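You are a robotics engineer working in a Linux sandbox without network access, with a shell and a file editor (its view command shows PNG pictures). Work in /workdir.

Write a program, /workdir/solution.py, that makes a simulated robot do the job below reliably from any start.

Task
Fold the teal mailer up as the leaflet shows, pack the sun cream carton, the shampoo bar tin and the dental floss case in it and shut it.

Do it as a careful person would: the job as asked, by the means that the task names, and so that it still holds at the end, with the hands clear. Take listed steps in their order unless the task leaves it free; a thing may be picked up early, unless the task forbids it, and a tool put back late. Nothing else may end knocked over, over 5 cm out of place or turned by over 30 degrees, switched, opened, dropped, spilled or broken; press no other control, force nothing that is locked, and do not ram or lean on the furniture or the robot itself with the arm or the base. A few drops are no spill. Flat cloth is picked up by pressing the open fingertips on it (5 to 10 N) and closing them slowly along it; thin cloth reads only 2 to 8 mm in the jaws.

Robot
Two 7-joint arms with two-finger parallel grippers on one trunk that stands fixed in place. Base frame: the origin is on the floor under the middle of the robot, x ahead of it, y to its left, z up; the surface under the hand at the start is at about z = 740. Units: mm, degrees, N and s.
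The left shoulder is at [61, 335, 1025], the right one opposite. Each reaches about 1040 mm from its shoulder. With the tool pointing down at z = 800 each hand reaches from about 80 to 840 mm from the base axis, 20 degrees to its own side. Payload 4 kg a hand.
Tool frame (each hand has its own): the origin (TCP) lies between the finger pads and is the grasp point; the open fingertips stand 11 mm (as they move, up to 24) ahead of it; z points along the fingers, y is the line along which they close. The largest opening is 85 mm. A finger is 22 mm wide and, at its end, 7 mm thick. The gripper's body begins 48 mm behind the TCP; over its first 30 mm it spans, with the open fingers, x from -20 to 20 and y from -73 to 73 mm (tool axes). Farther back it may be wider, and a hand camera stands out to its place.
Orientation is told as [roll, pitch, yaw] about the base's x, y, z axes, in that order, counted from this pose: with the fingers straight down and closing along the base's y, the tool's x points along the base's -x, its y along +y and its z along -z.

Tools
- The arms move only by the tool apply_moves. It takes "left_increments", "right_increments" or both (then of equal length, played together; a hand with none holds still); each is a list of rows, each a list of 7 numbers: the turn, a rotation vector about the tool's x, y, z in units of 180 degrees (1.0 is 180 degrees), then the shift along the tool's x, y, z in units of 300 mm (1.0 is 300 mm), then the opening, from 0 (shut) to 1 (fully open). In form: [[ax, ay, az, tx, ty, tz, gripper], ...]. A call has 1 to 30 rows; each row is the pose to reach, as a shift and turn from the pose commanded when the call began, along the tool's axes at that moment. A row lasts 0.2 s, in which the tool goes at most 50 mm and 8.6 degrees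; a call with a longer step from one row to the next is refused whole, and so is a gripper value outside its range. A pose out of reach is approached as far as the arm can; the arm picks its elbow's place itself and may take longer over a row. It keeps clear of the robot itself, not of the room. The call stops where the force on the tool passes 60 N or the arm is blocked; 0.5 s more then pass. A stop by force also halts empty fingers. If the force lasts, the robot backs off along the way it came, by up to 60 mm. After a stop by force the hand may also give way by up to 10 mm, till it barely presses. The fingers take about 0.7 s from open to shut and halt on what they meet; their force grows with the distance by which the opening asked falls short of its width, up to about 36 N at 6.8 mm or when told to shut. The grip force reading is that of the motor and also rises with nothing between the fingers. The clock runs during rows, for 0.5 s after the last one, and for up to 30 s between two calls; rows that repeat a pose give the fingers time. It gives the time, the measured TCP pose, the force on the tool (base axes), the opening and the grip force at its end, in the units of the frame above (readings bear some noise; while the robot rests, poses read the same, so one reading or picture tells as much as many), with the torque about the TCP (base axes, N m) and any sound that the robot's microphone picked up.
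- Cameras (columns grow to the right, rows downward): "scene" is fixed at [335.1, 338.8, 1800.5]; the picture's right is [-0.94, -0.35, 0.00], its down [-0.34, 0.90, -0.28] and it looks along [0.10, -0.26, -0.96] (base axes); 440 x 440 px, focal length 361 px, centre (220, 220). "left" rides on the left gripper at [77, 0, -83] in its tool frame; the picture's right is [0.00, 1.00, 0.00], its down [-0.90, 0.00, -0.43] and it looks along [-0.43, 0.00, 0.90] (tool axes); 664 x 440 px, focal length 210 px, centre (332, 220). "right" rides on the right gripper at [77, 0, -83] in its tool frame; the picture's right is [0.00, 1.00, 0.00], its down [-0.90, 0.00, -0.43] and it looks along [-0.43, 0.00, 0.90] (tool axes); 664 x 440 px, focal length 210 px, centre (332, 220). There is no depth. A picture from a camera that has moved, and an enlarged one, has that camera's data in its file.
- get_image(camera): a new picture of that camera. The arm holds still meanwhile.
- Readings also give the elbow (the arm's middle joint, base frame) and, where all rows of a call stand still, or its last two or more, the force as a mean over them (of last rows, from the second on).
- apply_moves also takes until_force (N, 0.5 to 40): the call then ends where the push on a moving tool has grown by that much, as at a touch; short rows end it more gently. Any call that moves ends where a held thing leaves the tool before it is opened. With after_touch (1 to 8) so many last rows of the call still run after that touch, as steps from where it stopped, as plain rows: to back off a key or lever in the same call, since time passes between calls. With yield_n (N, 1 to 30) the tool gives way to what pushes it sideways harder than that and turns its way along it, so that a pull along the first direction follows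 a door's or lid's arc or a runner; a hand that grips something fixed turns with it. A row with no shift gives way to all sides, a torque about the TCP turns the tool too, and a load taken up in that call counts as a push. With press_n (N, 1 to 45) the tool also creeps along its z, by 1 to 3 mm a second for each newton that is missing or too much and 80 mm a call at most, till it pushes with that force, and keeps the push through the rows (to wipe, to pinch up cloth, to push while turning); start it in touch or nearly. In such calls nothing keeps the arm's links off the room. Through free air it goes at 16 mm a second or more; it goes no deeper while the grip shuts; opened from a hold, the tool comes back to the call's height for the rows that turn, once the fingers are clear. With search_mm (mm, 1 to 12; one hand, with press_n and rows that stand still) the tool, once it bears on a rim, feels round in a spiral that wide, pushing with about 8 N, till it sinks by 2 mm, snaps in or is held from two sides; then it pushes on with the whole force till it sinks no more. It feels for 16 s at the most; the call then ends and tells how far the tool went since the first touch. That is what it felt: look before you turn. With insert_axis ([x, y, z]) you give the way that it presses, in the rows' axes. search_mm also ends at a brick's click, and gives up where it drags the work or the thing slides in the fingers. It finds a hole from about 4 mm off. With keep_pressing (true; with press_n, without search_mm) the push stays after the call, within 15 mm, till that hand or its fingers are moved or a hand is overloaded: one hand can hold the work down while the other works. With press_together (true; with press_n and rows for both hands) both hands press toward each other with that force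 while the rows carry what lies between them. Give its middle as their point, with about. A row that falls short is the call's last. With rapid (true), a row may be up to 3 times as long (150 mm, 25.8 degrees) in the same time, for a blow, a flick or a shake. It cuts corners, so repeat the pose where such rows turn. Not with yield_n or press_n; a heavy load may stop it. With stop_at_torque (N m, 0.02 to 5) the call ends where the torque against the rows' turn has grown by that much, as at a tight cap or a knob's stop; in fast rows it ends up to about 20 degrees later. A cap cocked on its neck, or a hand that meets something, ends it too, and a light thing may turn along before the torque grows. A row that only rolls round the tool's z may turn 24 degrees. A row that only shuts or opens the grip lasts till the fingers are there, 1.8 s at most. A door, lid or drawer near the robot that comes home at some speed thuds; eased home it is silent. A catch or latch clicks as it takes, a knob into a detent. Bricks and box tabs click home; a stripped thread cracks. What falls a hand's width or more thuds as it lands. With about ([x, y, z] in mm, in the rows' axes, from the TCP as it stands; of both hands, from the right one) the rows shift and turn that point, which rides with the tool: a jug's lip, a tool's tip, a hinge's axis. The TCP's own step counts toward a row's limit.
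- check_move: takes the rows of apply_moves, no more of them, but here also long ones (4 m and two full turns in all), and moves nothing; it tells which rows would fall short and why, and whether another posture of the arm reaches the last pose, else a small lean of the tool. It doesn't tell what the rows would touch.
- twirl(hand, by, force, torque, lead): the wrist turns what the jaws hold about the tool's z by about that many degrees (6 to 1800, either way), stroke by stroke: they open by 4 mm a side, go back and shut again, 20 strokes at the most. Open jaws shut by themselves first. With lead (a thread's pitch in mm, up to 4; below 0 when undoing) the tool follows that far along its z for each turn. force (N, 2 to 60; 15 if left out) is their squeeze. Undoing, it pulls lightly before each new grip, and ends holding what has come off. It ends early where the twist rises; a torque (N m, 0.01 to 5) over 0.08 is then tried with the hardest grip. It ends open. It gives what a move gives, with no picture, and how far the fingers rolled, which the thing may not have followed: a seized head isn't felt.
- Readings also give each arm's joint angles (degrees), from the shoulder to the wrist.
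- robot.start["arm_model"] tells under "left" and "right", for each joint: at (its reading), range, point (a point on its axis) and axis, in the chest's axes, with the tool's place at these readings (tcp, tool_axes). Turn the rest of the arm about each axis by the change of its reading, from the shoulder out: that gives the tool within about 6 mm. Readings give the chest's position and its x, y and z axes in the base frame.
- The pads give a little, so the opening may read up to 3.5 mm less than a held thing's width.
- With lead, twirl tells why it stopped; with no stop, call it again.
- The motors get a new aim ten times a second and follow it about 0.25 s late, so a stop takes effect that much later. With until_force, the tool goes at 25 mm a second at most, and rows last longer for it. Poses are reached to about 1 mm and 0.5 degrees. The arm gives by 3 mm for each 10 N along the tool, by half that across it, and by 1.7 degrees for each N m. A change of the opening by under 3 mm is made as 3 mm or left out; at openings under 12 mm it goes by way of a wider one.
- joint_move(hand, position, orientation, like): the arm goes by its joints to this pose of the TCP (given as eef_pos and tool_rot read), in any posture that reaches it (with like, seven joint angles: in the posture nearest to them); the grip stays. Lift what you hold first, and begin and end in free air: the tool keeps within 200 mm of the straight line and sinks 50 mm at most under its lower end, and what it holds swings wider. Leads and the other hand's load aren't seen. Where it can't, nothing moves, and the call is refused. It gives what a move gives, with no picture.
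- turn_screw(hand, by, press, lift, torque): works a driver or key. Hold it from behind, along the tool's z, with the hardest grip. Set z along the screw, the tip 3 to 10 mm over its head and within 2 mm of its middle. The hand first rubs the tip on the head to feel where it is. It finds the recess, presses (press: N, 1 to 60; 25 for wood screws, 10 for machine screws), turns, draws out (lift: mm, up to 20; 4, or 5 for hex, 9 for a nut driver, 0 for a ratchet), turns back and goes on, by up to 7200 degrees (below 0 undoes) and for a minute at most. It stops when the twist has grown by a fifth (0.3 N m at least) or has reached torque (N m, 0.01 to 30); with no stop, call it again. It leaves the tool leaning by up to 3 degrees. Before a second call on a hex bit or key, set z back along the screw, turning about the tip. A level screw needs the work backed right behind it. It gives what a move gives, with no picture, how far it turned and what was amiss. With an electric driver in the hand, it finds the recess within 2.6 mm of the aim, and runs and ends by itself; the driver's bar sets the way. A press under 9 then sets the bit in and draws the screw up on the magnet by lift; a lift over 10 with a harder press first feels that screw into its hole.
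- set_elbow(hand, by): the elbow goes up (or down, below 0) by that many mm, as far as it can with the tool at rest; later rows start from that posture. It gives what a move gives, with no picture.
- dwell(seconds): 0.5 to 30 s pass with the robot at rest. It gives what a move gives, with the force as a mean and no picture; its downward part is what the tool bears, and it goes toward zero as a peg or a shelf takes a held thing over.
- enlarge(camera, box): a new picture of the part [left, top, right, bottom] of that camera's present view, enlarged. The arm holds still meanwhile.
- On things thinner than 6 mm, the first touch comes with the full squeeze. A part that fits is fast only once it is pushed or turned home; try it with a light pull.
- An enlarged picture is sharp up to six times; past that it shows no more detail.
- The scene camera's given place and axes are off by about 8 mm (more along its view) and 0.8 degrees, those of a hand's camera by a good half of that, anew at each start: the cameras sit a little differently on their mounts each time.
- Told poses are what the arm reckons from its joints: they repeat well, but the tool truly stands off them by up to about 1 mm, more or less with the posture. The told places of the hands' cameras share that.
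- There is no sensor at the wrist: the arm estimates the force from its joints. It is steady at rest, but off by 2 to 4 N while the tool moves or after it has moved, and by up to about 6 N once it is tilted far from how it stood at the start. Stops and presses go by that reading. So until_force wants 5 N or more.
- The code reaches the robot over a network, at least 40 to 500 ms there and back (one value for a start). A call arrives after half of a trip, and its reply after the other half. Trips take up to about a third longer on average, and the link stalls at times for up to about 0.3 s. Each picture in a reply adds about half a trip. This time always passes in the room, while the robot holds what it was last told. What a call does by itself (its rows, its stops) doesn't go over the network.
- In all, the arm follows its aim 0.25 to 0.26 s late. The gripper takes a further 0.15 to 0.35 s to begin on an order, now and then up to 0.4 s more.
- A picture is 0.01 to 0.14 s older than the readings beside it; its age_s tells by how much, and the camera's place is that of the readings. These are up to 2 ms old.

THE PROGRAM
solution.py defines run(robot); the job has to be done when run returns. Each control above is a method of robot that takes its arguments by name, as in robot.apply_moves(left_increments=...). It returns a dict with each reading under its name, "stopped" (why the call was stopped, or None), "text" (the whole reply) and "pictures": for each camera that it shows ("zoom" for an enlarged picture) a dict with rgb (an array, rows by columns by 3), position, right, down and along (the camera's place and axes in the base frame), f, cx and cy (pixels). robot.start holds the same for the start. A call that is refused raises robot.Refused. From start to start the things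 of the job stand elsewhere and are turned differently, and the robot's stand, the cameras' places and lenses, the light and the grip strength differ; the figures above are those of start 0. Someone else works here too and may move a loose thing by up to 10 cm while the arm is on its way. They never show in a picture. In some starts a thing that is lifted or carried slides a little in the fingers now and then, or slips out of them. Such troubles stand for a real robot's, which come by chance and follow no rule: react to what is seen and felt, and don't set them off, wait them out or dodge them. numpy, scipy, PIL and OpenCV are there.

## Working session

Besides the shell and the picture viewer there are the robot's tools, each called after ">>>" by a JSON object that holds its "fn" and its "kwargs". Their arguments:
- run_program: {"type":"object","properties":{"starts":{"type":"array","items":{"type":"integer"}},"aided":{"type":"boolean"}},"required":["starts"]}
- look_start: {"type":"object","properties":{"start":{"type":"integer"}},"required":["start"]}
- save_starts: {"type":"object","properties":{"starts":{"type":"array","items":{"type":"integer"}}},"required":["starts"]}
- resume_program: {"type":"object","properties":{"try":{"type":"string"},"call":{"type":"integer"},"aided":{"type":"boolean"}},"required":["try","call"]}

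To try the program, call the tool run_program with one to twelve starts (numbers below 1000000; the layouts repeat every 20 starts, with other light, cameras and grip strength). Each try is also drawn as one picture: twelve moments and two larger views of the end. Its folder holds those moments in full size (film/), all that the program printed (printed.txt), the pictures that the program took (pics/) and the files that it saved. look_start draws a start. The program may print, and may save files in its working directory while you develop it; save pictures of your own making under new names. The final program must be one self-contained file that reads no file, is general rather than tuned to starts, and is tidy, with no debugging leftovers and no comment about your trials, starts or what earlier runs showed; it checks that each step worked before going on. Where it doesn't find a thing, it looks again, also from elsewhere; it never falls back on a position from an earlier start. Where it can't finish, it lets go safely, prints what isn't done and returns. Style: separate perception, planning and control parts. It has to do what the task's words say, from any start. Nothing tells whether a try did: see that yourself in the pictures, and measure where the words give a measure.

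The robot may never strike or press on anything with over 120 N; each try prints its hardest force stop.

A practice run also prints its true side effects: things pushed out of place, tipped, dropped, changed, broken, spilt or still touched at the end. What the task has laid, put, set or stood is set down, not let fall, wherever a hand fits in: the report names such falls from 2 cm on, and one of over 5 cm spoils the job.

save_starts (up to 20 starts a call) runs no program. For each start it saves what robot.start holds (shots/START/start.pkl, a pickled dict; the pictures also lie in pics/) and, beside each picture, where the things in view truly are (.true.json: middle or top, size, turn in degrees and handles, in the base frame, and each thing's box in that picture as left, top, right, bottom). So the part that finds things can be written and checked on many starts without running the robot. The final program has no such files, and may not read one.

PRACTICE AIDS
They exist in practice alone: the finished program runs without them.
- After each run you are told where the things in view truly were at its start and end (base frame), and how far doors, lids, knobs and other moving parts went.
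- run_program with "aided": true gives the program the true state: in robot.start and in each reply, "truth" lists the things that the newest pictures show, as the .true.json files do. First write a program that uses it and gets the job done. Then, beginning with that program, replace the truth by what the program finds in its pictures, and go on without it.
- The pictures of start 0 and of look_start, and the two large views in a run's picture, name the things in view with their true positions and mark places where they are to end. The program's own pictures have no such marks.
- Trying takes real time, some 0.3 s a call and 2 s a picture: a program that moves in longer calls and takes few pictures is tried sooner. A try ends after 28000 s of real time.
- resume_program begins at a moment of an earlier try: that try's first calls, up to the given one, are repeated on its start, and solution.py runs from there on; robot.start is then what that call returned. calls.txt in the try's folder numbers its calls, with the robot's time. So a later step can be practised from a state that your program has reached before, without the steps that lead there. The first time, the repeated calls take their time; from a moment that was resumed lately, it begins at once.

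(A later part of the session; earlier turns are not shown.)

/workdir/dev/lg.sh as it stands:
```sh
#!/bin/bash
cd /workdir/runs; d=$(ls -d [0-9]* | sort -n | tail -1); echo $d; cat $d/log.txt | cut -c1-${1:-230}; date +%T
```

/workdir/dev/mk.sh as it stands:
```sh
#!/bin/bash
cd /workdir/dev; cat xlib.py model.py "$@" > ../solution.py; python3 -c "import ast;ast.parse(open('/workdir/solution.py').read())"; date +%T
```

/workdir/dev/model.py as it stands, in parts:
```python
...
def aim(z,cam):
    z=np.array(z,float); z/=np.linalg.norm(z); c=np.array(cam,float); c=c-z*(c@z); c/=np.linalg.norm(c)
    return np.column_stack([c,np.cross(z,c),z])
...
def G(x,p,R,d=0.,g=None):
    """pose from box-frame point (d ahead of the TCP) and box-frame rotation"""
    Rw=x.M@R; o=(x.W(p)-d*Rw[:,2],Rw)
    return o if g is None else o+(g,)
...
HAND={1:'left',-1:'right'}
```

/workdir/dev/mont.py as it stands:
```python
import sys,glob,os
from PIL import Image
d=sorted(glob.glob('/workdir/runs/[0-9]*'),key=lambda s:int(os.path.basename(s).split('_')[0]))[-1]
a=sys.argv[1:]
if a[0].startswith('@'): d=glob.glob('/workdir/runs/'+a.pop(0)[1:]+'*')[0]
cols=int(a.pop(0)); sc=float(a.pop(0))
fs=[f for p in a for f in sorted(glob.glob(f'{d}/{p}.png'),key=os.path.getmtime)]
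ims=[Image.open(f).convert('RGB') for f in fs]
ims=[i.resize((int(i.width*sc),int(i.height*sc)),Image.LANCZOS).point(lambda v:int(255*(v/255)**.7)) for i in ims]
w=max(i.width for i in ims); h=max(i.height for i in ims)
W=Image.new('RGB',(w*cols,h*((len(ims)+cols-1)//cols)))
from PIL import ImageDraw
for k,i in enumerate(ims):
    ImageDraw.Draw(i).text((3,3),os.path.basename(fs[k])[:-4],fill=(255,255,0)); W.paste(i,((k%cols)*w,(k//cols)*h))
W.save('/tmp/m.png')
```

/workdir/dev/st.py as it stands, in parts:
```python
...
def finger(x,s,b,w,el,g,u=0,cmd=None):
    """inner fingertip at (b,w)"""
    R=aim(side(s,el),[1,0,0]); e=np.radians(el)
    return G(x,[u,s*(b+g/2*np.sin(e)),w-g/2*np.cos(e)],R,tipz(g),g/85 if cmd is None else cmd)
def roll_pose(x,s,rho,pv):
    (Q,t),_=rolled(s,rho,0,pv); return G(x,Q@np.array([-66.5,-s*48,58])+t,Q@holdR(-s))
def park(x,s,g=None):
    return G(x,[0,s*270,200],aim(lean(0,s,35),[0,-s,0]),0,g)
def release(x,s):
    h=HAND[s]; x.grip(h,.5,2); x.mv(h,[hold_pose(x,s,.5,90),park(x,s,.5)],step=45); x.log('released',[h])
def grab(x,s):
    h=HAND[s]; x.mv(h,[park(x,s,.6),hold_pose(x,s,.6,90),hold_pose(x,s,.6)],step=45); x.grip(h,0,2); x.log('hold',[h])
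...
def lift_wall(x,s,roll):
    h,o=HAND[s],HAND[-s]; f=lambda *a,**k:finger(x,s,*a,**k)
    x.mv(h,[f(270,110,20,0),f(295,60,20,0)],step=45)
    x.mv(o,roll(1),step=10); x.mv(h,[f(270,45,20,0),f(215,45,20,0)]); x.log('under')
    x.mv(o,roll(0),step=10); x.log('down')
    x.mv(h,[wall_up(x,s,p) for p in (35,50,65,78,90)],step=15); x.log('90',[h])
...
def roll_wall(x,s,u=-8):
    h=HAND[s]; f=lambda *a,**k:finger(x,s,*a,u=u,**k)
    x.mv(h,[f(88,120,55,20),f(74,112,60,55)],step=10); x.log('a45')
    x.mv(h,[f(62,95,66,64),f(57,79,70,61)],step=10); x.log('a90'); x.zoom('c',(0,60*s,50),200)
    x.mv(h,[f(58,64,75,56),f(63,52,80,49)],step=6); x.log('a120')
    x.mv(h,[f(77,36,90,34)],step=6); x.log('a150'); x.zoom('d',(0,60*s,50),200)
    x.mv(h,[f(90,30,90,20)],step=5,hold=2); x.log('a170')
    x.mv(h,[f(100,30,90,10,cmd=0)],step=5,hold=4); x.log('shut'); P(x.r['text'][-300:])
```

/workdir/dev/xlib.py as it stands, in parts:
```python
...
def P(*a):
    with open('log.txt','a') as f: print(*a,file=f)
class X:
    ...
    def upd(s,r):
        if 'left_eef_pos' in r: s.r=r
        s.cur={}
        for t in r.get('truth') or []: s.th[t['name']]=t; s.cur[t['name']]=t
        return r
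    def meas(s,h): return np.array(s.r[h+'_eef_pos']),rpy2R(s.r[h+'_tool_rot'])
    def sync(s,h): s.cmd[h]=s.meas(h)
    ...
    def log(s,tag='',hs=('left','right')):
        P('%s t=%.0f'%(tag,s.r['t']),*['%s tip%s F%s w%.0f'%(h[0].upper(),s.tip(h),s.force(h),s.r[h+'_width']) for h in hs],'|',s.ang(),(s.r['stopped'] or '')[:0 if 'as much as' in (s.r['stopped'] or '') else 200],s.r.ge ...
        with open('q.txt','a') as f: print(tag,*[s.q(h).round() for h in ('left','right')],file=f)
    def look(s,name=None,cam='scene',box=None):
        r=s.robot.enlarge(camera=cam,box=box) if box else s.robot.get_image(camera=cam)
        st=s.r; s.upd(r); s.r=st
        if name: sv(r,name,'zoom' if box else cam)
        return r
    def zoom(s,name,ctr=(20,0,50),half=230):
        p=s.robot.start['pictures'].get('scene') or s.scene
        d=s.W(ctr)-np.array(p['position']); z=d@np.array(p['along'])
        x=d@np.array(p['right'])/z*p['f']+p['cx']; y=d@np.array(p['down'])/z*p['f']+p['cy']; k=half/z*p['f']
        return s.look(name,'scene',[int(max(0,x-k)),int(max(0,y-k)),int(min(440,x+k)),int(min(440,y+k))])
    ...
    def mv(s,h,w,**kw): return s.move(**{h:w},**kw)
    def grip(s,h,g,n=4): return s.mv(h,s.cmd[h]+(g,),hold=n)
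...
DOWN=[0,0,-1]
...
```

View /tmp/m.png

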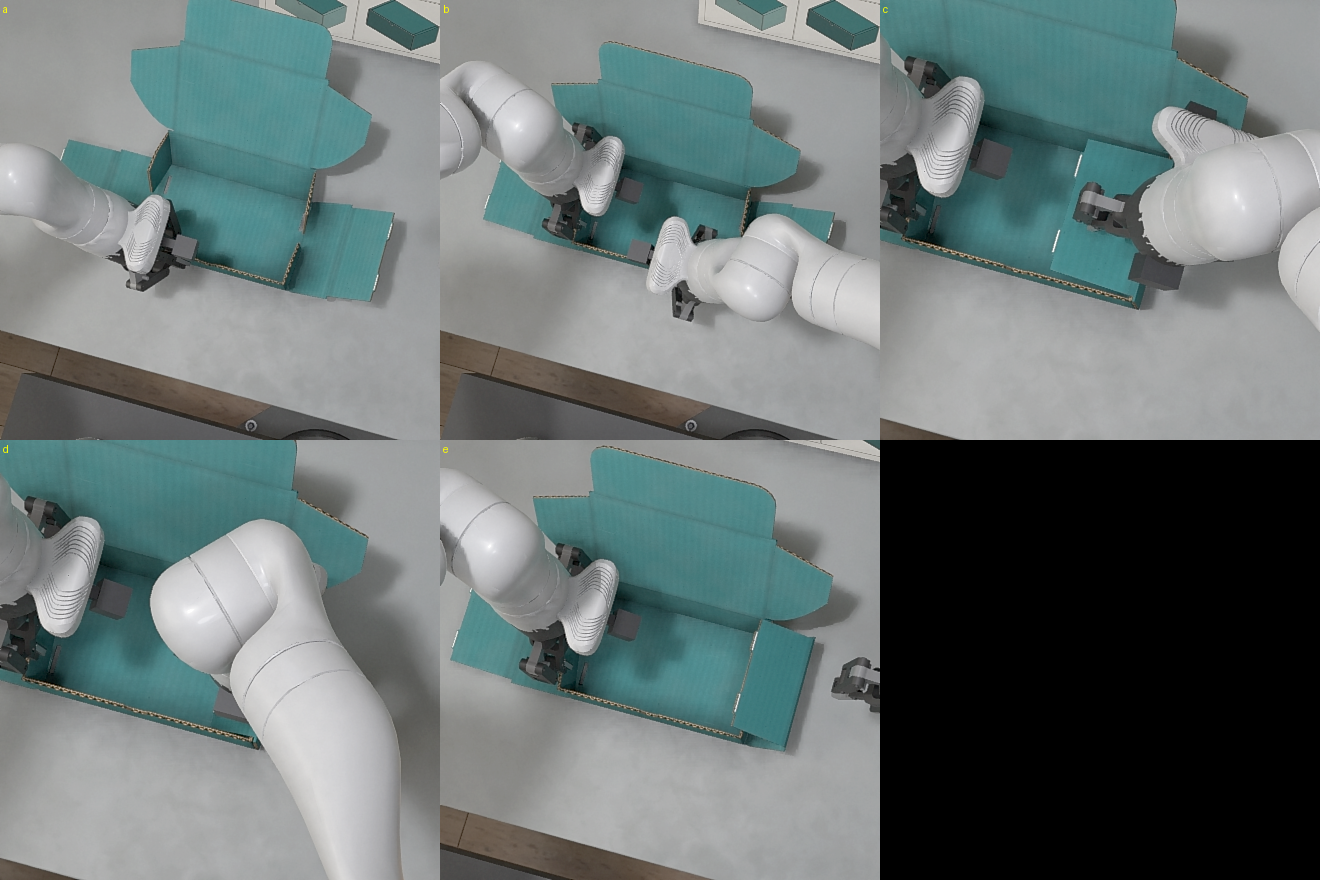

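```bash
cd /workdir/dev; cat ortho.py; python3 -c "
from PIL import Image
i=Image.open('/tmp/o.png'); print(i.size)"; ls /workdir/runs/00[2-6]*/*.png | head -60
```

```text
import pickle,numpy as np,cv2
th=pickle.load(open('th.pkl','rb'))
c=np.array(th['teal mailer']['centre']); yaw=np.radians(-9.3)
u=np.array([np.cos(yaw),np.sin(yaw),0]); v=np.array([-np.sin(yaw),np.cos(yaw),0])
for n,t in th.items():
    if 'moves' in t:
        f=lambda p:(round((np.array(p)-c)@u,1),round((np.array(p)-c)@v,1))
        print(n,'centre %s,%s'%f(t['centre']),'pivot %s,%s'%f(t['pivot']),['%s,%s'%f(h) for h in t.get('handles',[])],t['shut_open'])
S=3.0
U,V=np.meshgrid(np.arange(360,-160,-1/S),np.arange(290,-290,-1/S),indexing='ij')
P=c+U[...,None]*u+V[...,None]*v; P[...,2]=742.5
def samp(k):
    p=pickle.load(open(f'v{k}.pkl','rb'))['pic']
    d=P-np.array(p['position']); z=d@np.array(p['along'])
    x=(d@np.array(p['right']))/z*p['f']+p['cx']-.5; y=(d@np.array(p['down']))/z*p['f']+p['cy']-.5
    im=cv2.remap(p['rgb'],x.astype('f'),y.astype('f'),cv2.INTER_CUBIC)
    return im,(x>0)&(x<662)&(y>0)&(y<438)
out=np.zeros(P.shape,np.uint8)
for k in [5,0,6,7,8,9,1,2,3,4]:
    im,m=samp(k)
    if k==5: m&=U>150
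    if k==0: m&=U<150
    if k in(6,7,8,9): m&=U>130
    if k in(1,2,3,4): m&=U<130
    out[m]=im[m]
out=np.clip(out*1.6,0,255).astype(np.uint8)
for a in range(-150,351,50):
    y=int((360-a)*S); cv2.line(out,(0,y),(25,y),(255,255,0),1); cv2.putText(out,str(a),(28,y+5),0,.5,(255,255,0))
    for b in range(-250,251,50):
        x=int((290-b)*S); cv2.drawMarker(out,(x,y),(255,0,0),0,8)
for b in range(-250,251,50):
    x=int((290-b)*S); cv2.putText(out,str(b),(x-15,20),0,.5,(255,255,0))
cv2.imwrite('/tmp/o.png',out[...,::-1])
(1740, 1560)
/workdir/runs/002_start16/film.png
/workdir/runs/002_start16/l0.png
/workdir/runs/002_start16/s0.png
/workdir/runs/003_start16/film.png
/workdir/runs/003_start16/leaf.png
/workdir/runs/003_start16/leaf0.png
/workdir/runs/003_start16/leaf1.png
/workdir/runs/003_start16/leaf2.png
/workdir/runs/003_start16/leaf3.png
/workdir/runs/003_start16/leaf4.png
/workdir/runs/003_start16/leaf5.png
/workdir/runs/003_start16/r.png
/workdir/runs/003_start16/top.png
/workdir/runs/003_start16/top2.png
/workdir/runs/003_start16/topz.png
/workdir/runs/004_start16/film.png
/workdir/runs/004_start16/g0.png
/workdir/runs/004_start16/g1.png
/workdir/runs/004_start16/v0.png
/workdir/runs/004_start16/v1.png
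/workdir/runs/004_start16/v10.png
/workdir/runs/004_start16/v11.png
/workdir/runs/004_start16/v12.png
/workdir/runs/004_start16/v13.png
/workdir/runs/004_start16/v14.png
/workdir/runs/004_start16/v15.png
/workdir/runs/004_start16/v16.png
/workdir/runs/004_start16/v17.png
/workdir/runs/004_start16/v18.png
/workdir/runs/004_start16/v19.png
/workdir/runs/004_start16/v2.png
/workdir/runs/004_start16/v3.png
/workdir/runs/004_start16/v4.png
/workdir/runs/004_start16/v5.png
/workdir/runs/004_start16/v6.png
/workdir/runs/004_start16/v7.png
/workdir/runs/004_start16/v8.png
/workdir/runs/004_start16/v9.png
/workdir/runs/005_start16/film.png
/workdir/runs/006_start16/film.png
/workdir/runs/006_start16/g0.png
/workdir/runs/006_start16/g1.png
/workdir/runs/006_start16/g2.png
/workdir/runs/006_start16/g3.png
/workdir/runs/006_start16/g4.png
/workdir/runs/006_start16/g5.png
```

View /tmp/o.png

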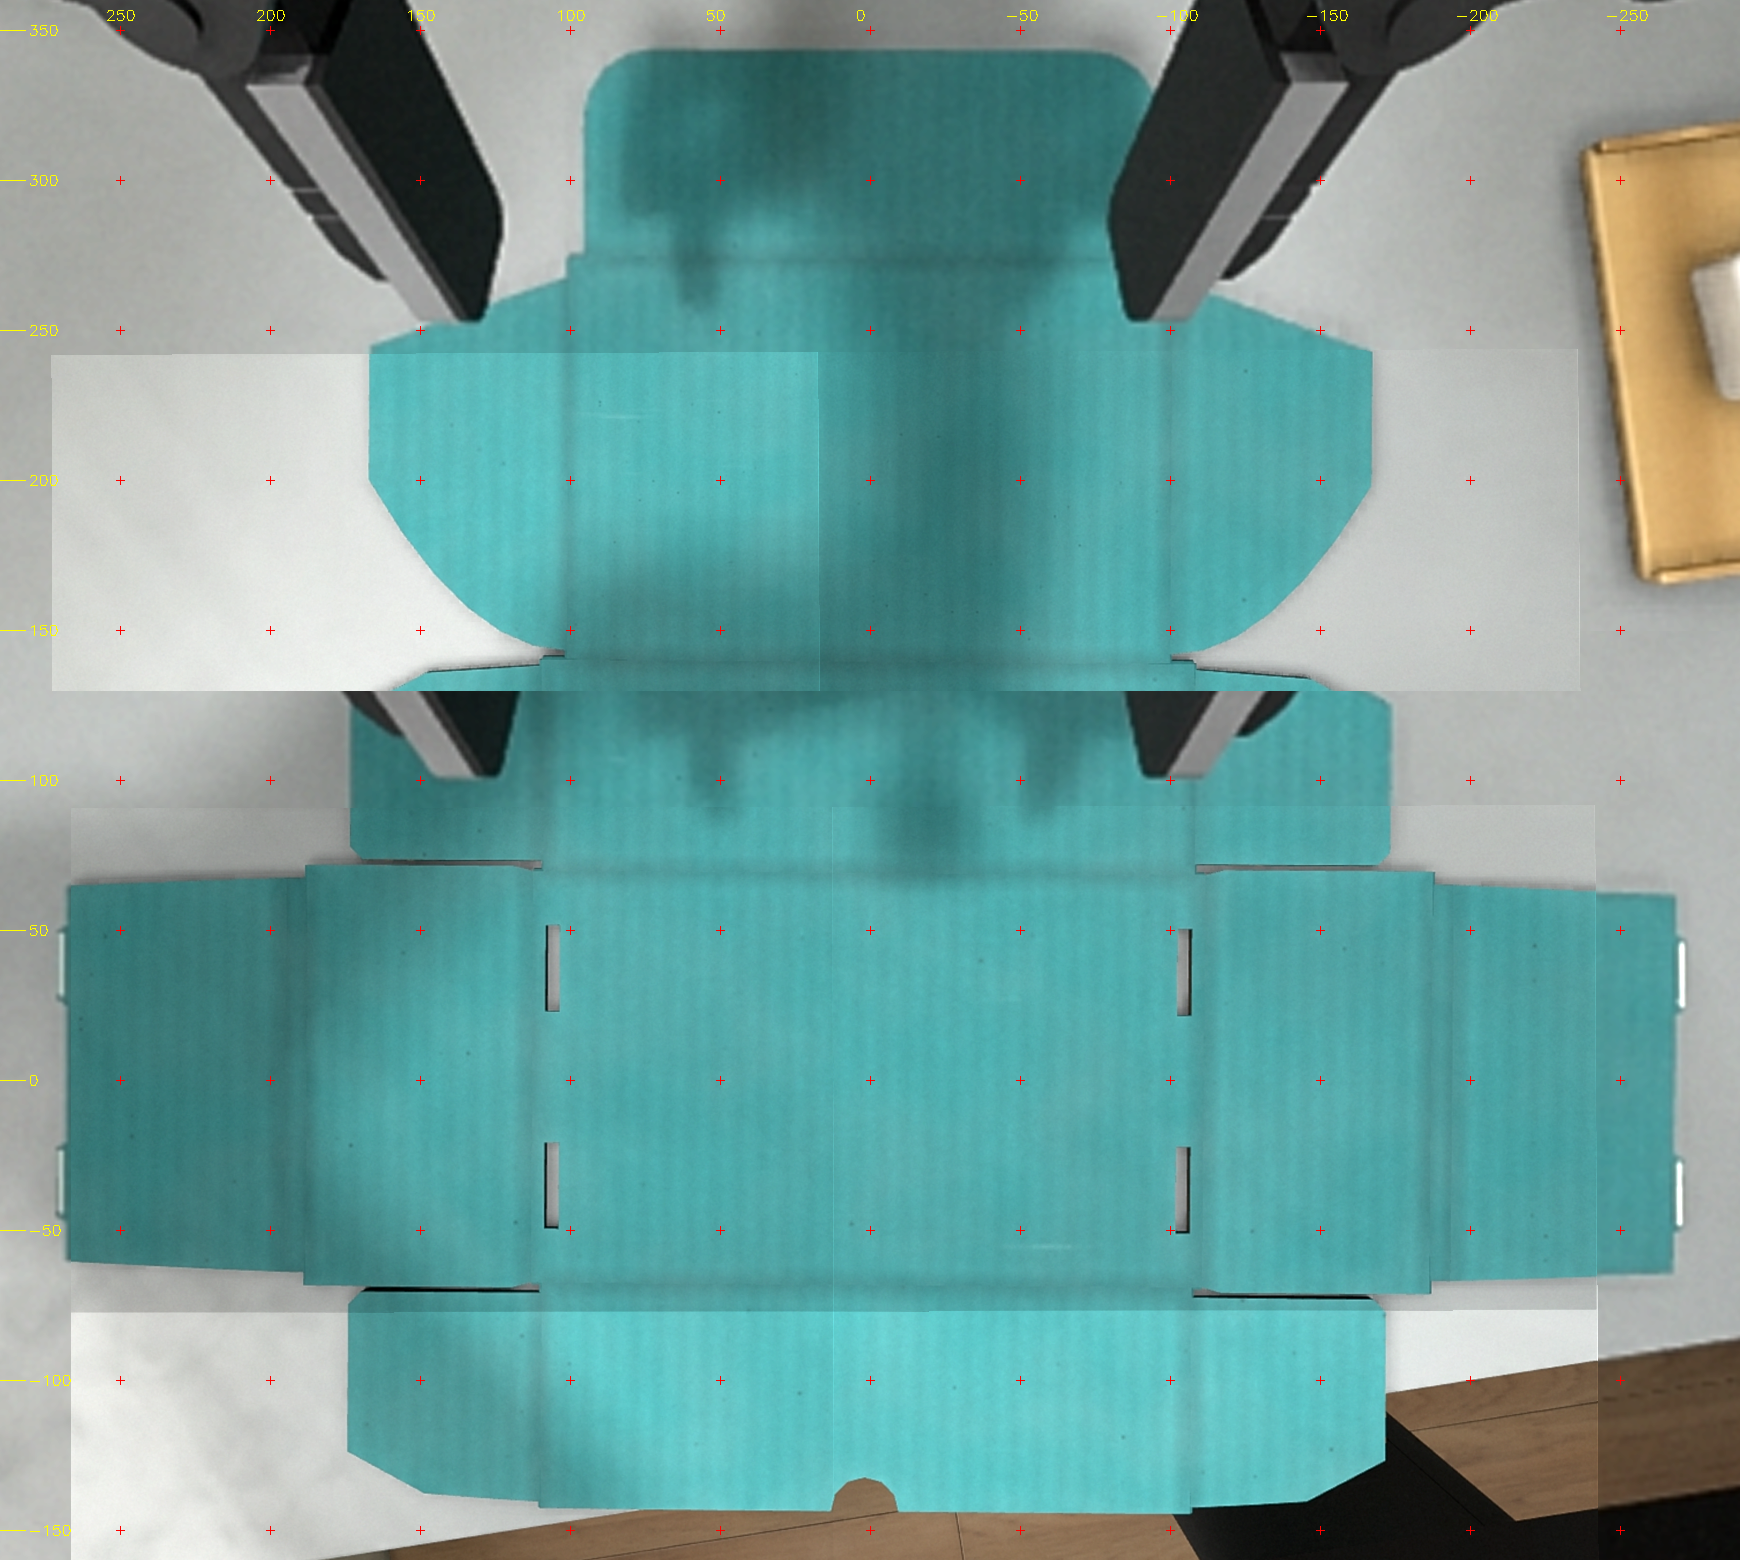

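```bash
cd /workdir/dev; tail -16 ../runs/027_start3/calls.txt; cat > e14.py <<'E'
def run(robot):
    x=X(robot); x.scene=x.look()['pictures']['scene']; x.o=np.array([440,240,740.]); x.M=np.eye(3); s=-1; h='right'
    f=lambda *a,**k:finger(x,-1,*a,u=-8,**k)
    x.mv(h,[f(75,36,90,36)],step=6); x.log('a150')
    x.mv(h,[f(75,7,90,36)],step=6); x.log('low')
    x.mv(h,[f(86,7,90,25)],step=5,hold=2); x.log('a170'); P(x.r['right_finger_force'])
    x.mv(h,[f(100,7,90,10,cmd=0)],step=4,hold=4); x.log('shut'); P(x.r['text'][-700:]); P(x.r.keys())
    x.mv('left',[(x.cmd['left'][0]+[0,0,80],x.cmd['left'][1]),park(x,1,.5)]); x.look()
    x.grip('right',.5,3); x.log('open')
    x.mv('right',[f(85,110,90,40),f(200,200,60,40)]); x.log('off'); x.zoom('e',(0,0,50),200); x.look('l','left')
E
./mk.sh st.py e14.py
```

```text
75 172.9 s apply_moves
76 175.0 s apply_moves
77 179.8 s apply_moves
78 183.0 s apply_moves
79 184.6 s apply_moves
80 186.6 s apply_moves
81 186.7 s enlarge
82 188.3 s apply_moves
83 189.8 s apply_moves
84 189.9 s enlarge
85 191.5 s apply_moves
86 193.9 s apply_moves
87 196.9 s apply_moves
88 198.2 s apply_moves
89 200.6 s apply_moves
90 200.7 s enlarge
06:04:03
```

>>> {"fn": "resume_program", "kwargs": {"try": "027_start3", "call": 82, "aided": true}}

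```text
start 3: the program ran to its end; ended at 204 s after 11 calls; force stops 0; side effects: none; picture: runs/028_start3/film.png
truly, at the start (base frame, mm): teal mailer middle [399.0, 183.0, 741.0], turned -119.0 degrees; sun cream carton middle [351.0, -182.0, 756.0], turned -88.0 degrees; teal mailer inside top [402.0, 181.0, 743.0], turned -119.0 degrees; shampoo bar tin middle [431.0, -170.0, 755.0], turned -99.0 degrees; dental floss case middle [516.0, -191.0, 754.0], turned -85.0 degrees; toiletry board middle [436.0, -183.0, 745.0], turned -91.0 degrees; teal mailer left back ear middle [553.0, 252.0, 741.0], turned to 0.0 degrees (shut 90.0, open 0.0); teal mailer left outer wall middle [469.0, 310.0, 741.0], turned to 0.0 degrees (shut 90.0, open 0.0); teal mailer back wall middle [489.0, 133.0, 741.0], turned to -0.0 degrees (shut 90.0, open 0.0); teal mailer left wall top middle [489.0, 344.0, 741.0], turned to 0.0 degrees (shut 90.0, open 0.0); teal mailer left lid wing middle [639.0, 192.0, 741.0], turned to 0.0 degrees (shut 90.0, open 0.0); teal mailer left inner wall middle [508.0, 379.0, 741.0], turned to 0.0 degrees (shut 90.0, open 0.0); teal mailer lid middle [578.0, 84.0, 741.0], turned to 0.0 degrees (shut 90.0, open 0.0); teal mailer left front ear middle [375.0, 350.0, 741.0], turned to -0.0 degrees (shut 90.0, open 0.0); teal mailer right lid wing middle [518.0, -26.0, 741.0], turned to 0.0 degrees (shut 90.0, open 0.0); teal mailer front wall middle [309.0, 233.0, 741.0], turned to 0.0 degrees (shut 90.0, open 0.0)
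truly, at the end (base frame, mm): teal mailer middle [440.0, 238.0, 741.0], turned -90.0 degrees; sun cream carton middle [351.0, -182.0, 756.0], turned -88.0 degrees; teal mailer inside top [444.0, 238.0, 743.0], turned -90.0 degrees; shampoo bar tin middle [431.0, -170.0, 755.0], turned -99.0 degrees; teal mailer right lid wing middle [544.0, 113.0, 872.0], turned to 0.9 degrees (shut 90.0, open 0.0); teal mailer right wall top middle [440.0, 133.0, 815.0], turned to 76.2 degrees (shut 90.0, open 0.0); teal mailer left lid wing middle [545.0, 362.0, 872.0], turned to 0.3 degrees (shut 90.0, open 0.0); teal mailer left inner wall middle [441.0, 462.0, 743.0], turned to 0.8 degrees (shut 90.0, open 0.0); teal mailer right outer wall middle [440.0, 130.0, 778.0], turned to 89.7 degrees (shut 90.0, open 0.0); teal mailer right inner wall middle [440.0, 137.0, 780.0], turned to 103.1 degrees (shut 90.0, open 0.0); teal mailer right front ear middle [403.0, 133.0, 777.0], turned to 89.6 degrees (shut 90.0, open 0.0); teal mailer right back ear middle [480.0, 133.0, 780.0], turned to 89.7 degrees (shut 90.0, open 0.0); teal mailer left wall top middle [441.0, 423.0, 742.0], turned to 0.7 degrees (shut 90.0, open 0.0); teal mailer left back ear middle [481.0, 349.0, 780.0], turned to 78.7 degrees (shut 90.0, open 0.0); teal mailer left front ear middle [403.0, 349.0, 777.0], turned to 79.0 degrees (shut 90.0, open 0.0); teal mailer left outer wall middle [440.0, 383.0, 742.0], turned to 0.0 degrees (shut 90.0, open 0.0)
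truly, parts that move: teal mailer left back ear turns from 90 (shut) to 0 (open) degrees: 0 at the start, 0 to 86.9 on the way, 78.7 at the end; teal mailer left outer wall turns from 90 (shut) to 0 (open) degrees: 0 at the start, 0 to 7.6 on the way, 0 at the end; teal mailer back wall turns from 90 (shut) to 0 (open) degrees: -0 at the start, -0 to 89.4 on the way, 83.8 at the end; teal mailer left wall top turns from 90 (shut) to 0 (open) degrees: 0 at the start, 0 to 3 on the way, 0.7 at the end; teal mailer left lid wing turns from 90 (shut) to 0 (open) degrees: 0 at the start, 0 to 0.3 on the way, 0.3 at the end; teal mailer left inner wall turns from 90 (shut) to 0 (open) degrees: 0 at the start, 0 to 2.7 on the way, 0.8 at the end; teal mailer lid turns from 90 (shut) to 0 (open) degrees: 0 at the start, -22 to 0 on the way, -21.6 at the end; teal mailer left front ear turns from 90 (shut) to 0 (open) degrees: -0 at the start, -0 to 87.3 on the way, 79 at the end
```

```bash
cd /workdir/dev; ./lg.sh 250; python3 mont.py 2 1 e l
```

```text
028_start3
a150 t=190 L tip[  1.3 105.4  60.8] F[0.2 0.3 6.2] w77 R tip[ -8.1 -92.7  34. ] F[-0.9  1.9  0.6] w36 | B=87 F=89 lBE=85 lFE=86 lO=0 lW=1 rBE=90 rI=50 rO=89 rW=98 | box [1. 3. 1.] yaw -90 tilt 0  
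low t=191 L tip[  1.3 105.4  60.7] F[0.4 0.2 6.6] w77 R tip[ -7.4 -94.1   4.9] F[0.9 0.5 1.9] w37 | B=87 F=89 lBE=85 lFE=86 lO=0 lW=1 rBE=90 rI=63 rO=90 rW=99 | box [1. 3. 1.] yaw -90 tilt 0  
a170 t=193 L tip[  1.4 105.2  60.7] F[ 0.4 -0.4  6.6] w77 R tip[ -8.2 -96.3   6.8] F[-0.9  3.  -0.3] w28 | B=88 F=89 lBE=82 lFE=83 lO=0 lW=1 rBE=90 rI=80 rO=90 rW=85 | box [0. 0. 2.] yaw -90 tilt 0  
8.3
shut t=195 L tip[  1.1 105.5  60.7] F[ 0.3 -0.6  6.7] w77 R tip[  -7.8 -106.5    7. ] F[-2.1 -0.6  0.9] w9 | B=88 F=89 lBE=79 lFE=79 lW=1 rBE=90 rI=109 rO=90 rW=71 | box [ 0. -1.  1.] yaw -90 tilt 0  
rce: [0.34, -0.58, 6.69]
left_torque: [0.21, 0.11, 0.13]
left_width: 77.3
left_finger_force: 1.3
left_joint angles: [-23.1, 32.4, -28.1, 115.8, 23.7, 37.4, 69.6]
left_elbow: [263.2, 423.0, 1381.9]
right_eef_pos: [432.4, 133.5, 771.0]
right_tool_rot: [0.1, -0.4, 179.7]
right_wrist_force: [-1.8, -1.0, 1.2]
right_mean force: [-2.15, -0.62, 0.93]
right_torque: [0.07, -0.08, -0.04]
right_width: 9.2
right_finger_force: 20.7
right_joint angles: [55.4, 54.8, 8.9, 72.0, -9.2, 54.2, -45.1]
right_elbow: [260.1, -49.0, 1267.2]
right joints allow a turn about the tool's z of: [160.0, -260.0]
chest position: [-0.1, -0.2, 1024.8]
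chest axes: [[1.0, 0.0, 0.0002], [0.0, 1.0, 0.0001], [-0.0002, -0.0001, 1.0]]
dict_keys(['stopped', 'text', 't', 'left_eef_pos', 'left_tool_rot', 'left_wrist_force', 'left_mean force', 'left_torque', 'left_width', 'left_finger_force', 'left_joint angles', 'left_elbow', 'right_eef_pos', 'right_tool_rot', 'right_wrist_force', 'r
open t=200 L tip[ -0.8 256.9 178.1] F[-1.   0.1  0.1] w43 R tip[  -8.4 -105.5    7.2] F[-0.4  0.7 -3.2] w42 | B=84 F=88 Lid=-22 lI=1 lW=1 rBE=90 rG=1 rI=103 rO=90 rW=76 | box [ 0. -2.  1.] yaw -90 tilt 0  
off t=203 L tip[ -0.7 256.9 178. ] F[-0.6  0.   0.3] w43 R tip[  -7.6 -216.1  187.4] F[ 0.5  2.1 -3.4] w39 | lBE=79 lFE=79 lI=1 lW=1 rBE=90 rG=1 rI=103 rO=90 rW=76 | box [ 0. -2.  1.] yaw -90 tilt 0  
06:05:59
```

View /tmp/m.png

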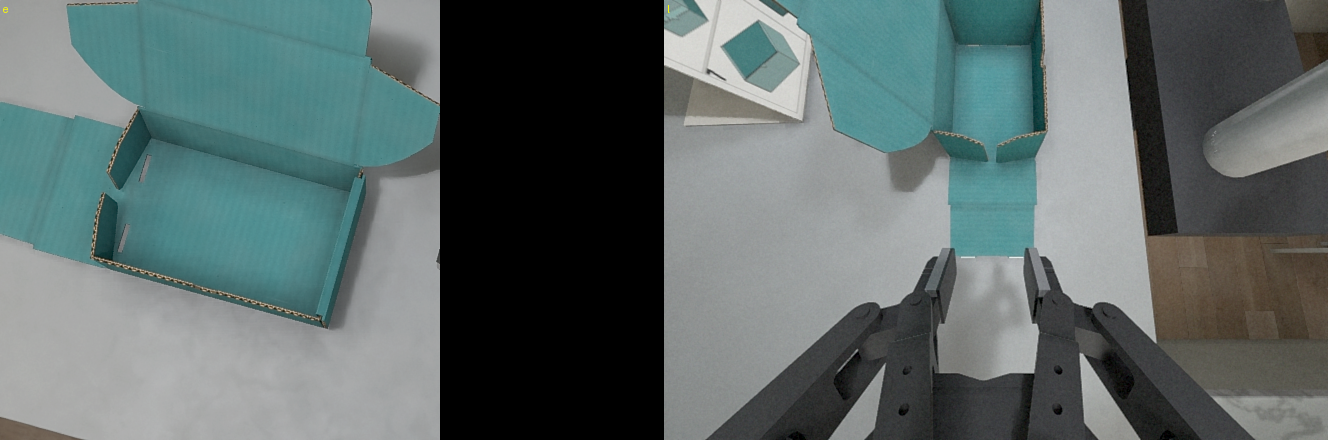

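```bash
cd /workdir/dev; python3 - <<'E'
s=open('st.py').read()
i=s.index("    x.mv(h,[f(77,36,90,34)],step=6)")
s=s[:i]+'''    x.mv(h,[f(75,36,90,36),f(75,7,90,36)],step=6); x.log('low')
    x.mv(h,[f(86,7,90,25)],step=5,hold=2); x.log('a170')
    x.mv(h,[f(100,7,90,10,cmd=0)],step=4,hold=4); x.log('shut')
    x.grip(h,.5,3); x.mv(h,[f(84,100,90,42)]); x.log('open')
def seat(x,s,n=15):
    h=HAND[s]; R=aim(DOWN,[1,0,0])
    x.mv(h,[G(x,[-8,s*104,100],R,24,0)],hold=1); x.mv(h,[G(x,[-8,s*104,80],R,24,0)])
    for w in (74,71,68): x.mv(h,[G(x,[-8,s*104,w],R,24,0)],step=3,hold=2); x.log('seat',[h])
    x.mv(h,[G(x,[-8,s*104,110],R,24,0)]); x.log('seated',[h])
'''
open('st.py','w').write(s)
s=open('xlib.py').read()
s=s.replace("        if 'left_eef_pos' in r: s.r=r\n","""        if 'left_eef_pos' in r: s.r=r
        for l in r.get('text','').split('\\n'):
            if any(k in l for k in ('click','sound','thud','hear')): P('   SOUND',l,[k for k in r if k[:4] not in ('left','righ')])
""")
open('xlib.py','w').write(s)
E
cat > e15.py <<'E'
def run(robot):
    x=X(robot); x.scene=x.look()['pictures']['scene']; x.o=np.array([440,238,740.]); x.M=np.eye(3)
    seat(x,-1); x.mv('right',park(x,-1,.6),step=45); x.look(); x.log()
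    grab(x,-1); lift_wall(x,1,lambda k:roll_pose(x,1,10*k,110)); roll_wall(x,1); seat(x,1)
    x.mv('left',park(x,1,.6),step=45); release(x,-1)
    x.look(); x.log(); x.zoom('e',(0,0,50),200); x.look('l','left')
E
./mk.sh st.py e15.py; tail -1 ../runs/028_start3/calls.txt
```

```text
06:06:32
93 203.3 s get_image
```

>>> {"fn": "resume_program", "kwargs": {"try": "028_start3", "call": 93, "aided": true}}

```text
start 3: the program ran to its end; ended at 258 s after 37 calls; force stops 0; side effects: none; picture: runs/029_start3/film.png
truly, at the start (base frame, mm): teal mailer middle [399.0, 183.0, 741.0], turned -119.0 degrees; sun cream carton middle [351.0, -182.0, 756.0], turned -88.0 degrees; teal mailer inside top [402.0, 181.0, 743.0], turned -119.0 degrees; shampoo bar tin middle [431.0, -170.0, 755.0], turned -99.0 degrees; dental floss case middle [516.0, -191.0, 754.0], turned -85.0 degrees; toiletry board middle [436.0, -183.0, 745.0], turned -91.0 degrees; teal mailer left back ear middle [553.0, 252.0, 741.0], turned to 0.0 degrees (shut 90.0, open 0.0); teal mailer left outer wall middle [469.0, 310.0, 741.0], turned to 0.0 degrees (shut 90.0, open 0.0); teal mailer back wall middle [489.0, 133.0, 741.0], turned to -0.0 degrees (shut 90.0, open 0.0); teal mailer left wall top middle [489.0, 344.0, 741.0], turned to 0.0 degrees (shut 90.0, open 0.0); teal mailer left lid wing middle [639.0, 192.0, 741.0], turned to 0.0 degrees (shut 90.0, open 0.0); teal mailer left inner wall middle [508.0, 379.0, 741.0], turned to 0.0 degrees (shut 90.0, open 0.0); teal mailer lid middle [578.0, 84.0, 741.0], turned to 0.0 degrees (shut 90.0, open 0.0); teal mailer left front ear middle [375.0, 350.0, 741.0], turned to -0.0 degrees (shut 90.0, open 0.0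); teal mailer right lid wing middle [518.0, -26.0, 741.0], turned to 0.0 degrees (shut 90.0, open 0.0); teal mailer front wall middle [309.0, 233.0, 741.0], turned to 0.0 degrees (shut 90.0, open 0.0)
truly, at the end (base frame, mm): teal mailer middle [439.0, 238.0, 741.0], turned -90.0 degrees; sun cream carton middle [351.0, -182.0, 756.0], turned -88.0 degrees; teal mailer inside top [443.0, 238.0, 743.0], turned -90.0 degrees; shampoo bar tin middle [431.0, -170.0, 755.0], turned -99.0 degrees; dental floss case middle [516.0, -191.0, 754.0], turned -85.0 degrees; teal mailer right lid wing middle [531.0, 113.0, 875.0], turned to 0.9 degrees (shut 90.0, open 0.0); teal mailer left lid wing middle [532.0, 362.0, 875.0], turned to 0.3 degrees (shut 90.0, open 0.0); teal mailer right wall top middle [439.0, 133.0, 815.0], turned to 83.8 degrees (shut 90.0, open 0.0); teal mailer left wall top middle [439.0, 343.0, 815.0], turned to 87.2 degrees (shut 90.0, open 0.0); teal mailer right outer wall middle [439.0, 130.0, 778.0], turned to 89.7 degrees (shut 90.0, open 0.0); teal mailer left outer wall middle [439.0, 347.0, 778.0], turned to 89.6 degrees (shut 90.0, open 0.0); teal mailer right inner wall middle [439.0, 137.0, 779.0], turned to 95.6 degrees (shut 90.0, open 0.0); teal mailer left inner wall middle [439.0, 340.0, 779.0], turned to 92.2 degrees (shut 90.0, open 0.0); teal mailer right back ear middle [476.0, 133.0, 777.0], turned to 89.6 degrees (shut 90.0, open 0.0); teal mailer left back ear middle [476.0, 343.0, 777.0], turned to 89.6 degrees (shut 90.0, open 0.0); teal mailer right front ear middle [402.0, 133.0, 777.0], turned to 89.6 degrees (shut 90.0, open 0.0)
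truly, parts that move: teal mailer left back ear turns from 90 (shut) to 0 (open) degrees: 0 at the start, 0 to 90 on the way, 89.6 at the end; teal mailer left outer wall turns from 90 (shut) to 0 (open) degrees: 0 at the start, -0.1 to 90.3 on the way, 89.6 at the end; teal mailer back wall turns from 90 (shut) to 0 (open) degrees: -0 at the start, -0 to 89.2 on the way, 89.2 at the end; teal mailer left wall top turns from 90 (shut) to 0 (open) degrees: 0 at the start, 0 to 99.4 on the way, 87.2 at the end; teal mailer left lid wing turns from 90 (shut) to 0 (open) degrees: 0 at the start, 0 to 0.3 on the way, 0.3 at the end; teal mailer left inner wall turns from 90 (shut) to 0 (open) degrees: 0 at the start, 0 to 108.3 on the way, 92.2 at the end; teal mailer lid turns from 90 (shut) to 0 (open) degrees: 0 at the start, -21.6 to 0 on the way, -21.5 at the end; teal mailer left front ear turns from 90 (shut) to 0 (open) degrees: -0 at the start, -0 to 90 on the way, 89.6 at the end
```

```bash
cd /workdir/dev; ./lg.sh 250; python3 mont.py 2 1 e l
```

```text
029_start3
   SOUND heard: click, click ['stopped', 'text', 't', 'chest position', 'chest axes', 'heard', 'truth', 'pictures']
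seat t=208 R tip[  -8.2 -104.1   77.4] F[-2.5 -2.5  3.8] w0 | B=84 F=87 Lid=-22 lI=1 lW=1 rBE=90 rFE=90 rG=1 rI=99 rO=90 rW=80 | box [0. 0. 1.] yaw -90 tilt 0  
seat t=209 R tip[  -8.2 -103.6   77.3] F[-3.1 -3.   7.1] w0 | B=87 F=88 Lid=-22 lI=1 lW=1 rBE=90 rFE=90 rG=1 rI=99 rO=90 rW=80 | box [0. 0. 1.] yaw -90 tilt 0  
seat t=210 R tip[  -8.1 -103.4   77.1] F[-4.1 -4.3 11.1] w0 | B=87 F=88 Lid=-22 lI=1 lW=1 rBE=90 rFE=90 rG=1 rI=96 rO=90 rW=84 | box [0. 0. 1.] yaw -90 tilt 0  
seated t=211 R tip[  -8.6 -103.7  109.4] F[-0.6  0.8 -2.4] w0 | B=88 F=88 Lid=-22 lI=1 rBE=90 rFE=90 rG=1 rI=96 rO=90 rW=84 | box [0. 0. 1.] yaw -90 tilt 0  
 t=214 L tip[ -1.1 258.7 178.2] F[-0.3 -0.1  0.6] w43 R tip[  -0.5 -256.6  180.6] F[-1.5  1.8 -5.7] w51 | lBE=79 lFE=79 lI=1 lW=1 rBE=90 rFE=90 rG=1 rI=96 rO=90 rW=84 | box [0. 0. 1.] yaw -90 tilt 0  
hold t=219 R tip[-67.  -39.1  35.1] F[-0.   0.4 -1.6] w3 | B=88 F=90 Lid=-22 lBE=79 lFE=79 rBE=90 rFE=90 rG=1 rI=96 rO=90 rW=84 | box [-1.  0.  2.] yaw -90 tilt 0  
under t=225 L tip[  0.3 216.   45.5] F[1.9 3.7 2.2] w0 R tip[-67.6 -49.6  45. ] F[-3.1 -0.8 -5.5] w3 | B=88 F=90 lBE=79 lFE=79 lI=2 lO=3 lW=3 rBE=90 rFE=90 rI=96 rO=90 rW=84 | box [-2. -6. 18.] yaw -90 tilt 9  
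down t=226 L tip[ -0.2 214.7  44.8] F[0.9 0.4 0.5] w0 R tip[-66.7 -38.9  36.9] F[-1.5 -2.1  0.7] w3 | B=88 F=89 lBE=79 lFE=80 lI=8 lO=21 lW=9 rBE=90 rFE=90 rI=96 rO=90 rW=84 | box [0. 1. 2.] yaw -90 tilt 1  
90 t=229 L tip[ -0.6 114.8 124.2] F[0.2 0.8 2.5] w0 | F=90 lBE=89 lFE=89 lI=5 lO=85 lW=6 rBE=90 rFE=90 rI=96 rO=90 rW=84 | box [-1.  0.  2.] yaw -90 tilt 0  
a45 t=231 L tip[-7.8 96.  95.5] F[1.6 0.4 2.1] w55 R tip[-66.9 -39.6  35.5] F[-0.6 -2.  -2.5] w3 | F=90 lBE=90 lFE=90 lI=13 lO=90 lW=32 rBE=90 rFE=90 rI=96 rO=90 rW=84 | box [-1.  0.  2.] yaw -90 tilt 0  
a90 t=233 L tip[-7.9 83.8 64. ] F[ 1.1 -0.2  2. ] w62 R tip[-67.1 -39.5  35.4] F[-0.9 -1.5 -4.9] w3 | F=90 lBE=90 lFE=90 lI=12 lO=90 lW=74 rBE=90 rFE=90 rI=96 rO=90 rW=84 | box [-1.  0.  2.] yaw -90 tilt 0  
a120 t=234 L tip[-8.3 86.1 46.6] F[-1.  -0.3  3.5] w49 R tip[-66.9 -39.3  35.4] F[-0.1  0.  -2.8] w3 | B=88 F=90 lBE=90 lFE=90 lI=19 lO=90 lW=99 rBE=90 rFE=90 rI=96 rO=90 rW=84 | box [-1.  0.  2.] yaw -90 tilt 0  
low t=236 L tip[-7.8 94.1  8.3] F[-0.7  1.9  4. ] w37 R tip[-67.  -39.7  35.3] F[-1.3  0.1 -4.8] w3 | B=88 F=90 lBE=90 lFE=90 lI=59 lO=90 lW=99 rBE=90 rFE=90 rI=96 rO=90 rW=84 | box [-1.  0.  2.] yaw -90 tilt 0  
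a170 t=238 L tip[-8.4 96.6  8. ] F[-1.1 -1.6  1.3] w29 R tip[-67.2 -38.7  34.9] F[-1.8  2.6 -5.2] w3 | B=88 F=90 lBE=90 lFE=90 lI=74 lO=90 lW=90 rBE=90 rFE=90 rI=96 rO=90 rW=84 | box [-2.  1.  2.] yaw -90 tilt 0  
shut t=240 L tip[ -8.2 105.9   9.3] F[-1.3 -1.4  4.3] w9 R tip[-66.8 -39.   35.2] F[-1.   1.3 -2.4] w3 | B=88 F=90 lBE=90 lFE=90 lI=108 lO=90 lW=72 rBE=90 rFE=90 rI=96 rO=90 rW=84 | box [-1.  1.  2.] yaw -90 tilt 0  
open t=243 L tip[ -7.9 104.5  98.3] F[-1.2  0.  -2.6] w42 R tip[-66.7 -39.1  35.1] F[-1.7 -0.5 -2.9] w3 | F=90 lBE=90 lFE=90 lI=100 lO=90 lW=79 rBE=90 rFE=90 rI=96 rO=90 rW=84 | box [-1.  0.  2.] yaw -90 tilt 0  
   SOUND heard: click, click ['stopped', 'text', 't', 'chest position', 'chest axes', 'heard', 'truth', 'pictures']
seat t=247 L tip[ -8.3 104.1  76.4] F[-2.4  0.7  4.3] w0 | F=90 lBE=90 lFE=90 lI=98 lO=90 lW=81 rBE=90 rFE=90 rI=96 rO=90 rW=84 | box [-1.  0.  2.] yaw -90 tilt 0  
seat t=248 L tip[ -8.3 104.   76.2] F[-4.   0.7 11. ] w0 | F=90 lBE=90 lFE=90 lI=98 lO=90 lW=81 rBE=90 rFE=90 rI=96 rO=90 rW=84 | box [-1.  0.  2.] yaw -90 tilt 0  
seat t=250 L tip[ -8.1 104.   75.4] F[-5.6  0.6 16.9] w0 | F=90 lBE=90 lFE=90 lI=92 lO=90 lW=87 rBE=90 rFE=90 rI=96 rO=90 rW=84 | box [-1.  0.  2.] yaw -90 tilt 0  
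seated t=251 L tip[ -7.9 103.7 110.5] F[-0.8  0.4 -0.4] w0 | F=90 lBE=90 lFE=90 lI=92 lO=90 lW=87 rBE=90 rFE=90 rI=96 rO=90 rW=84 | box [-1.  0.  2.] yaw -90 tilt 0  
released t=258 R tip[   0.1 -256.6  180.5] F[-1.  -0.2 -4.7] w43 | lBE=90 lFE=90 lI=92 lO=90 lW=87 rBE=90 rFE=90 rG=1 rI=96 rO=90 rW=84 | box [-1.  0.  1.] yaw -90 tilt 0  
 t=258 L tip[ -0.1 256.1 180.5] F[ 0.4 -0.9  1.1] w51 R tip[   0.1 -256.6  180.5] F[-1.  -0.2 -4.7] w43 | lBE=90 lFE=90 lI=92 lO=90 lW=87 rBE=90 rFE=90 rG=1 rI=96 rO=90 rW=84 | box [-1.  0.  1.] yaw -90 tilt 0  
06:07:50
```

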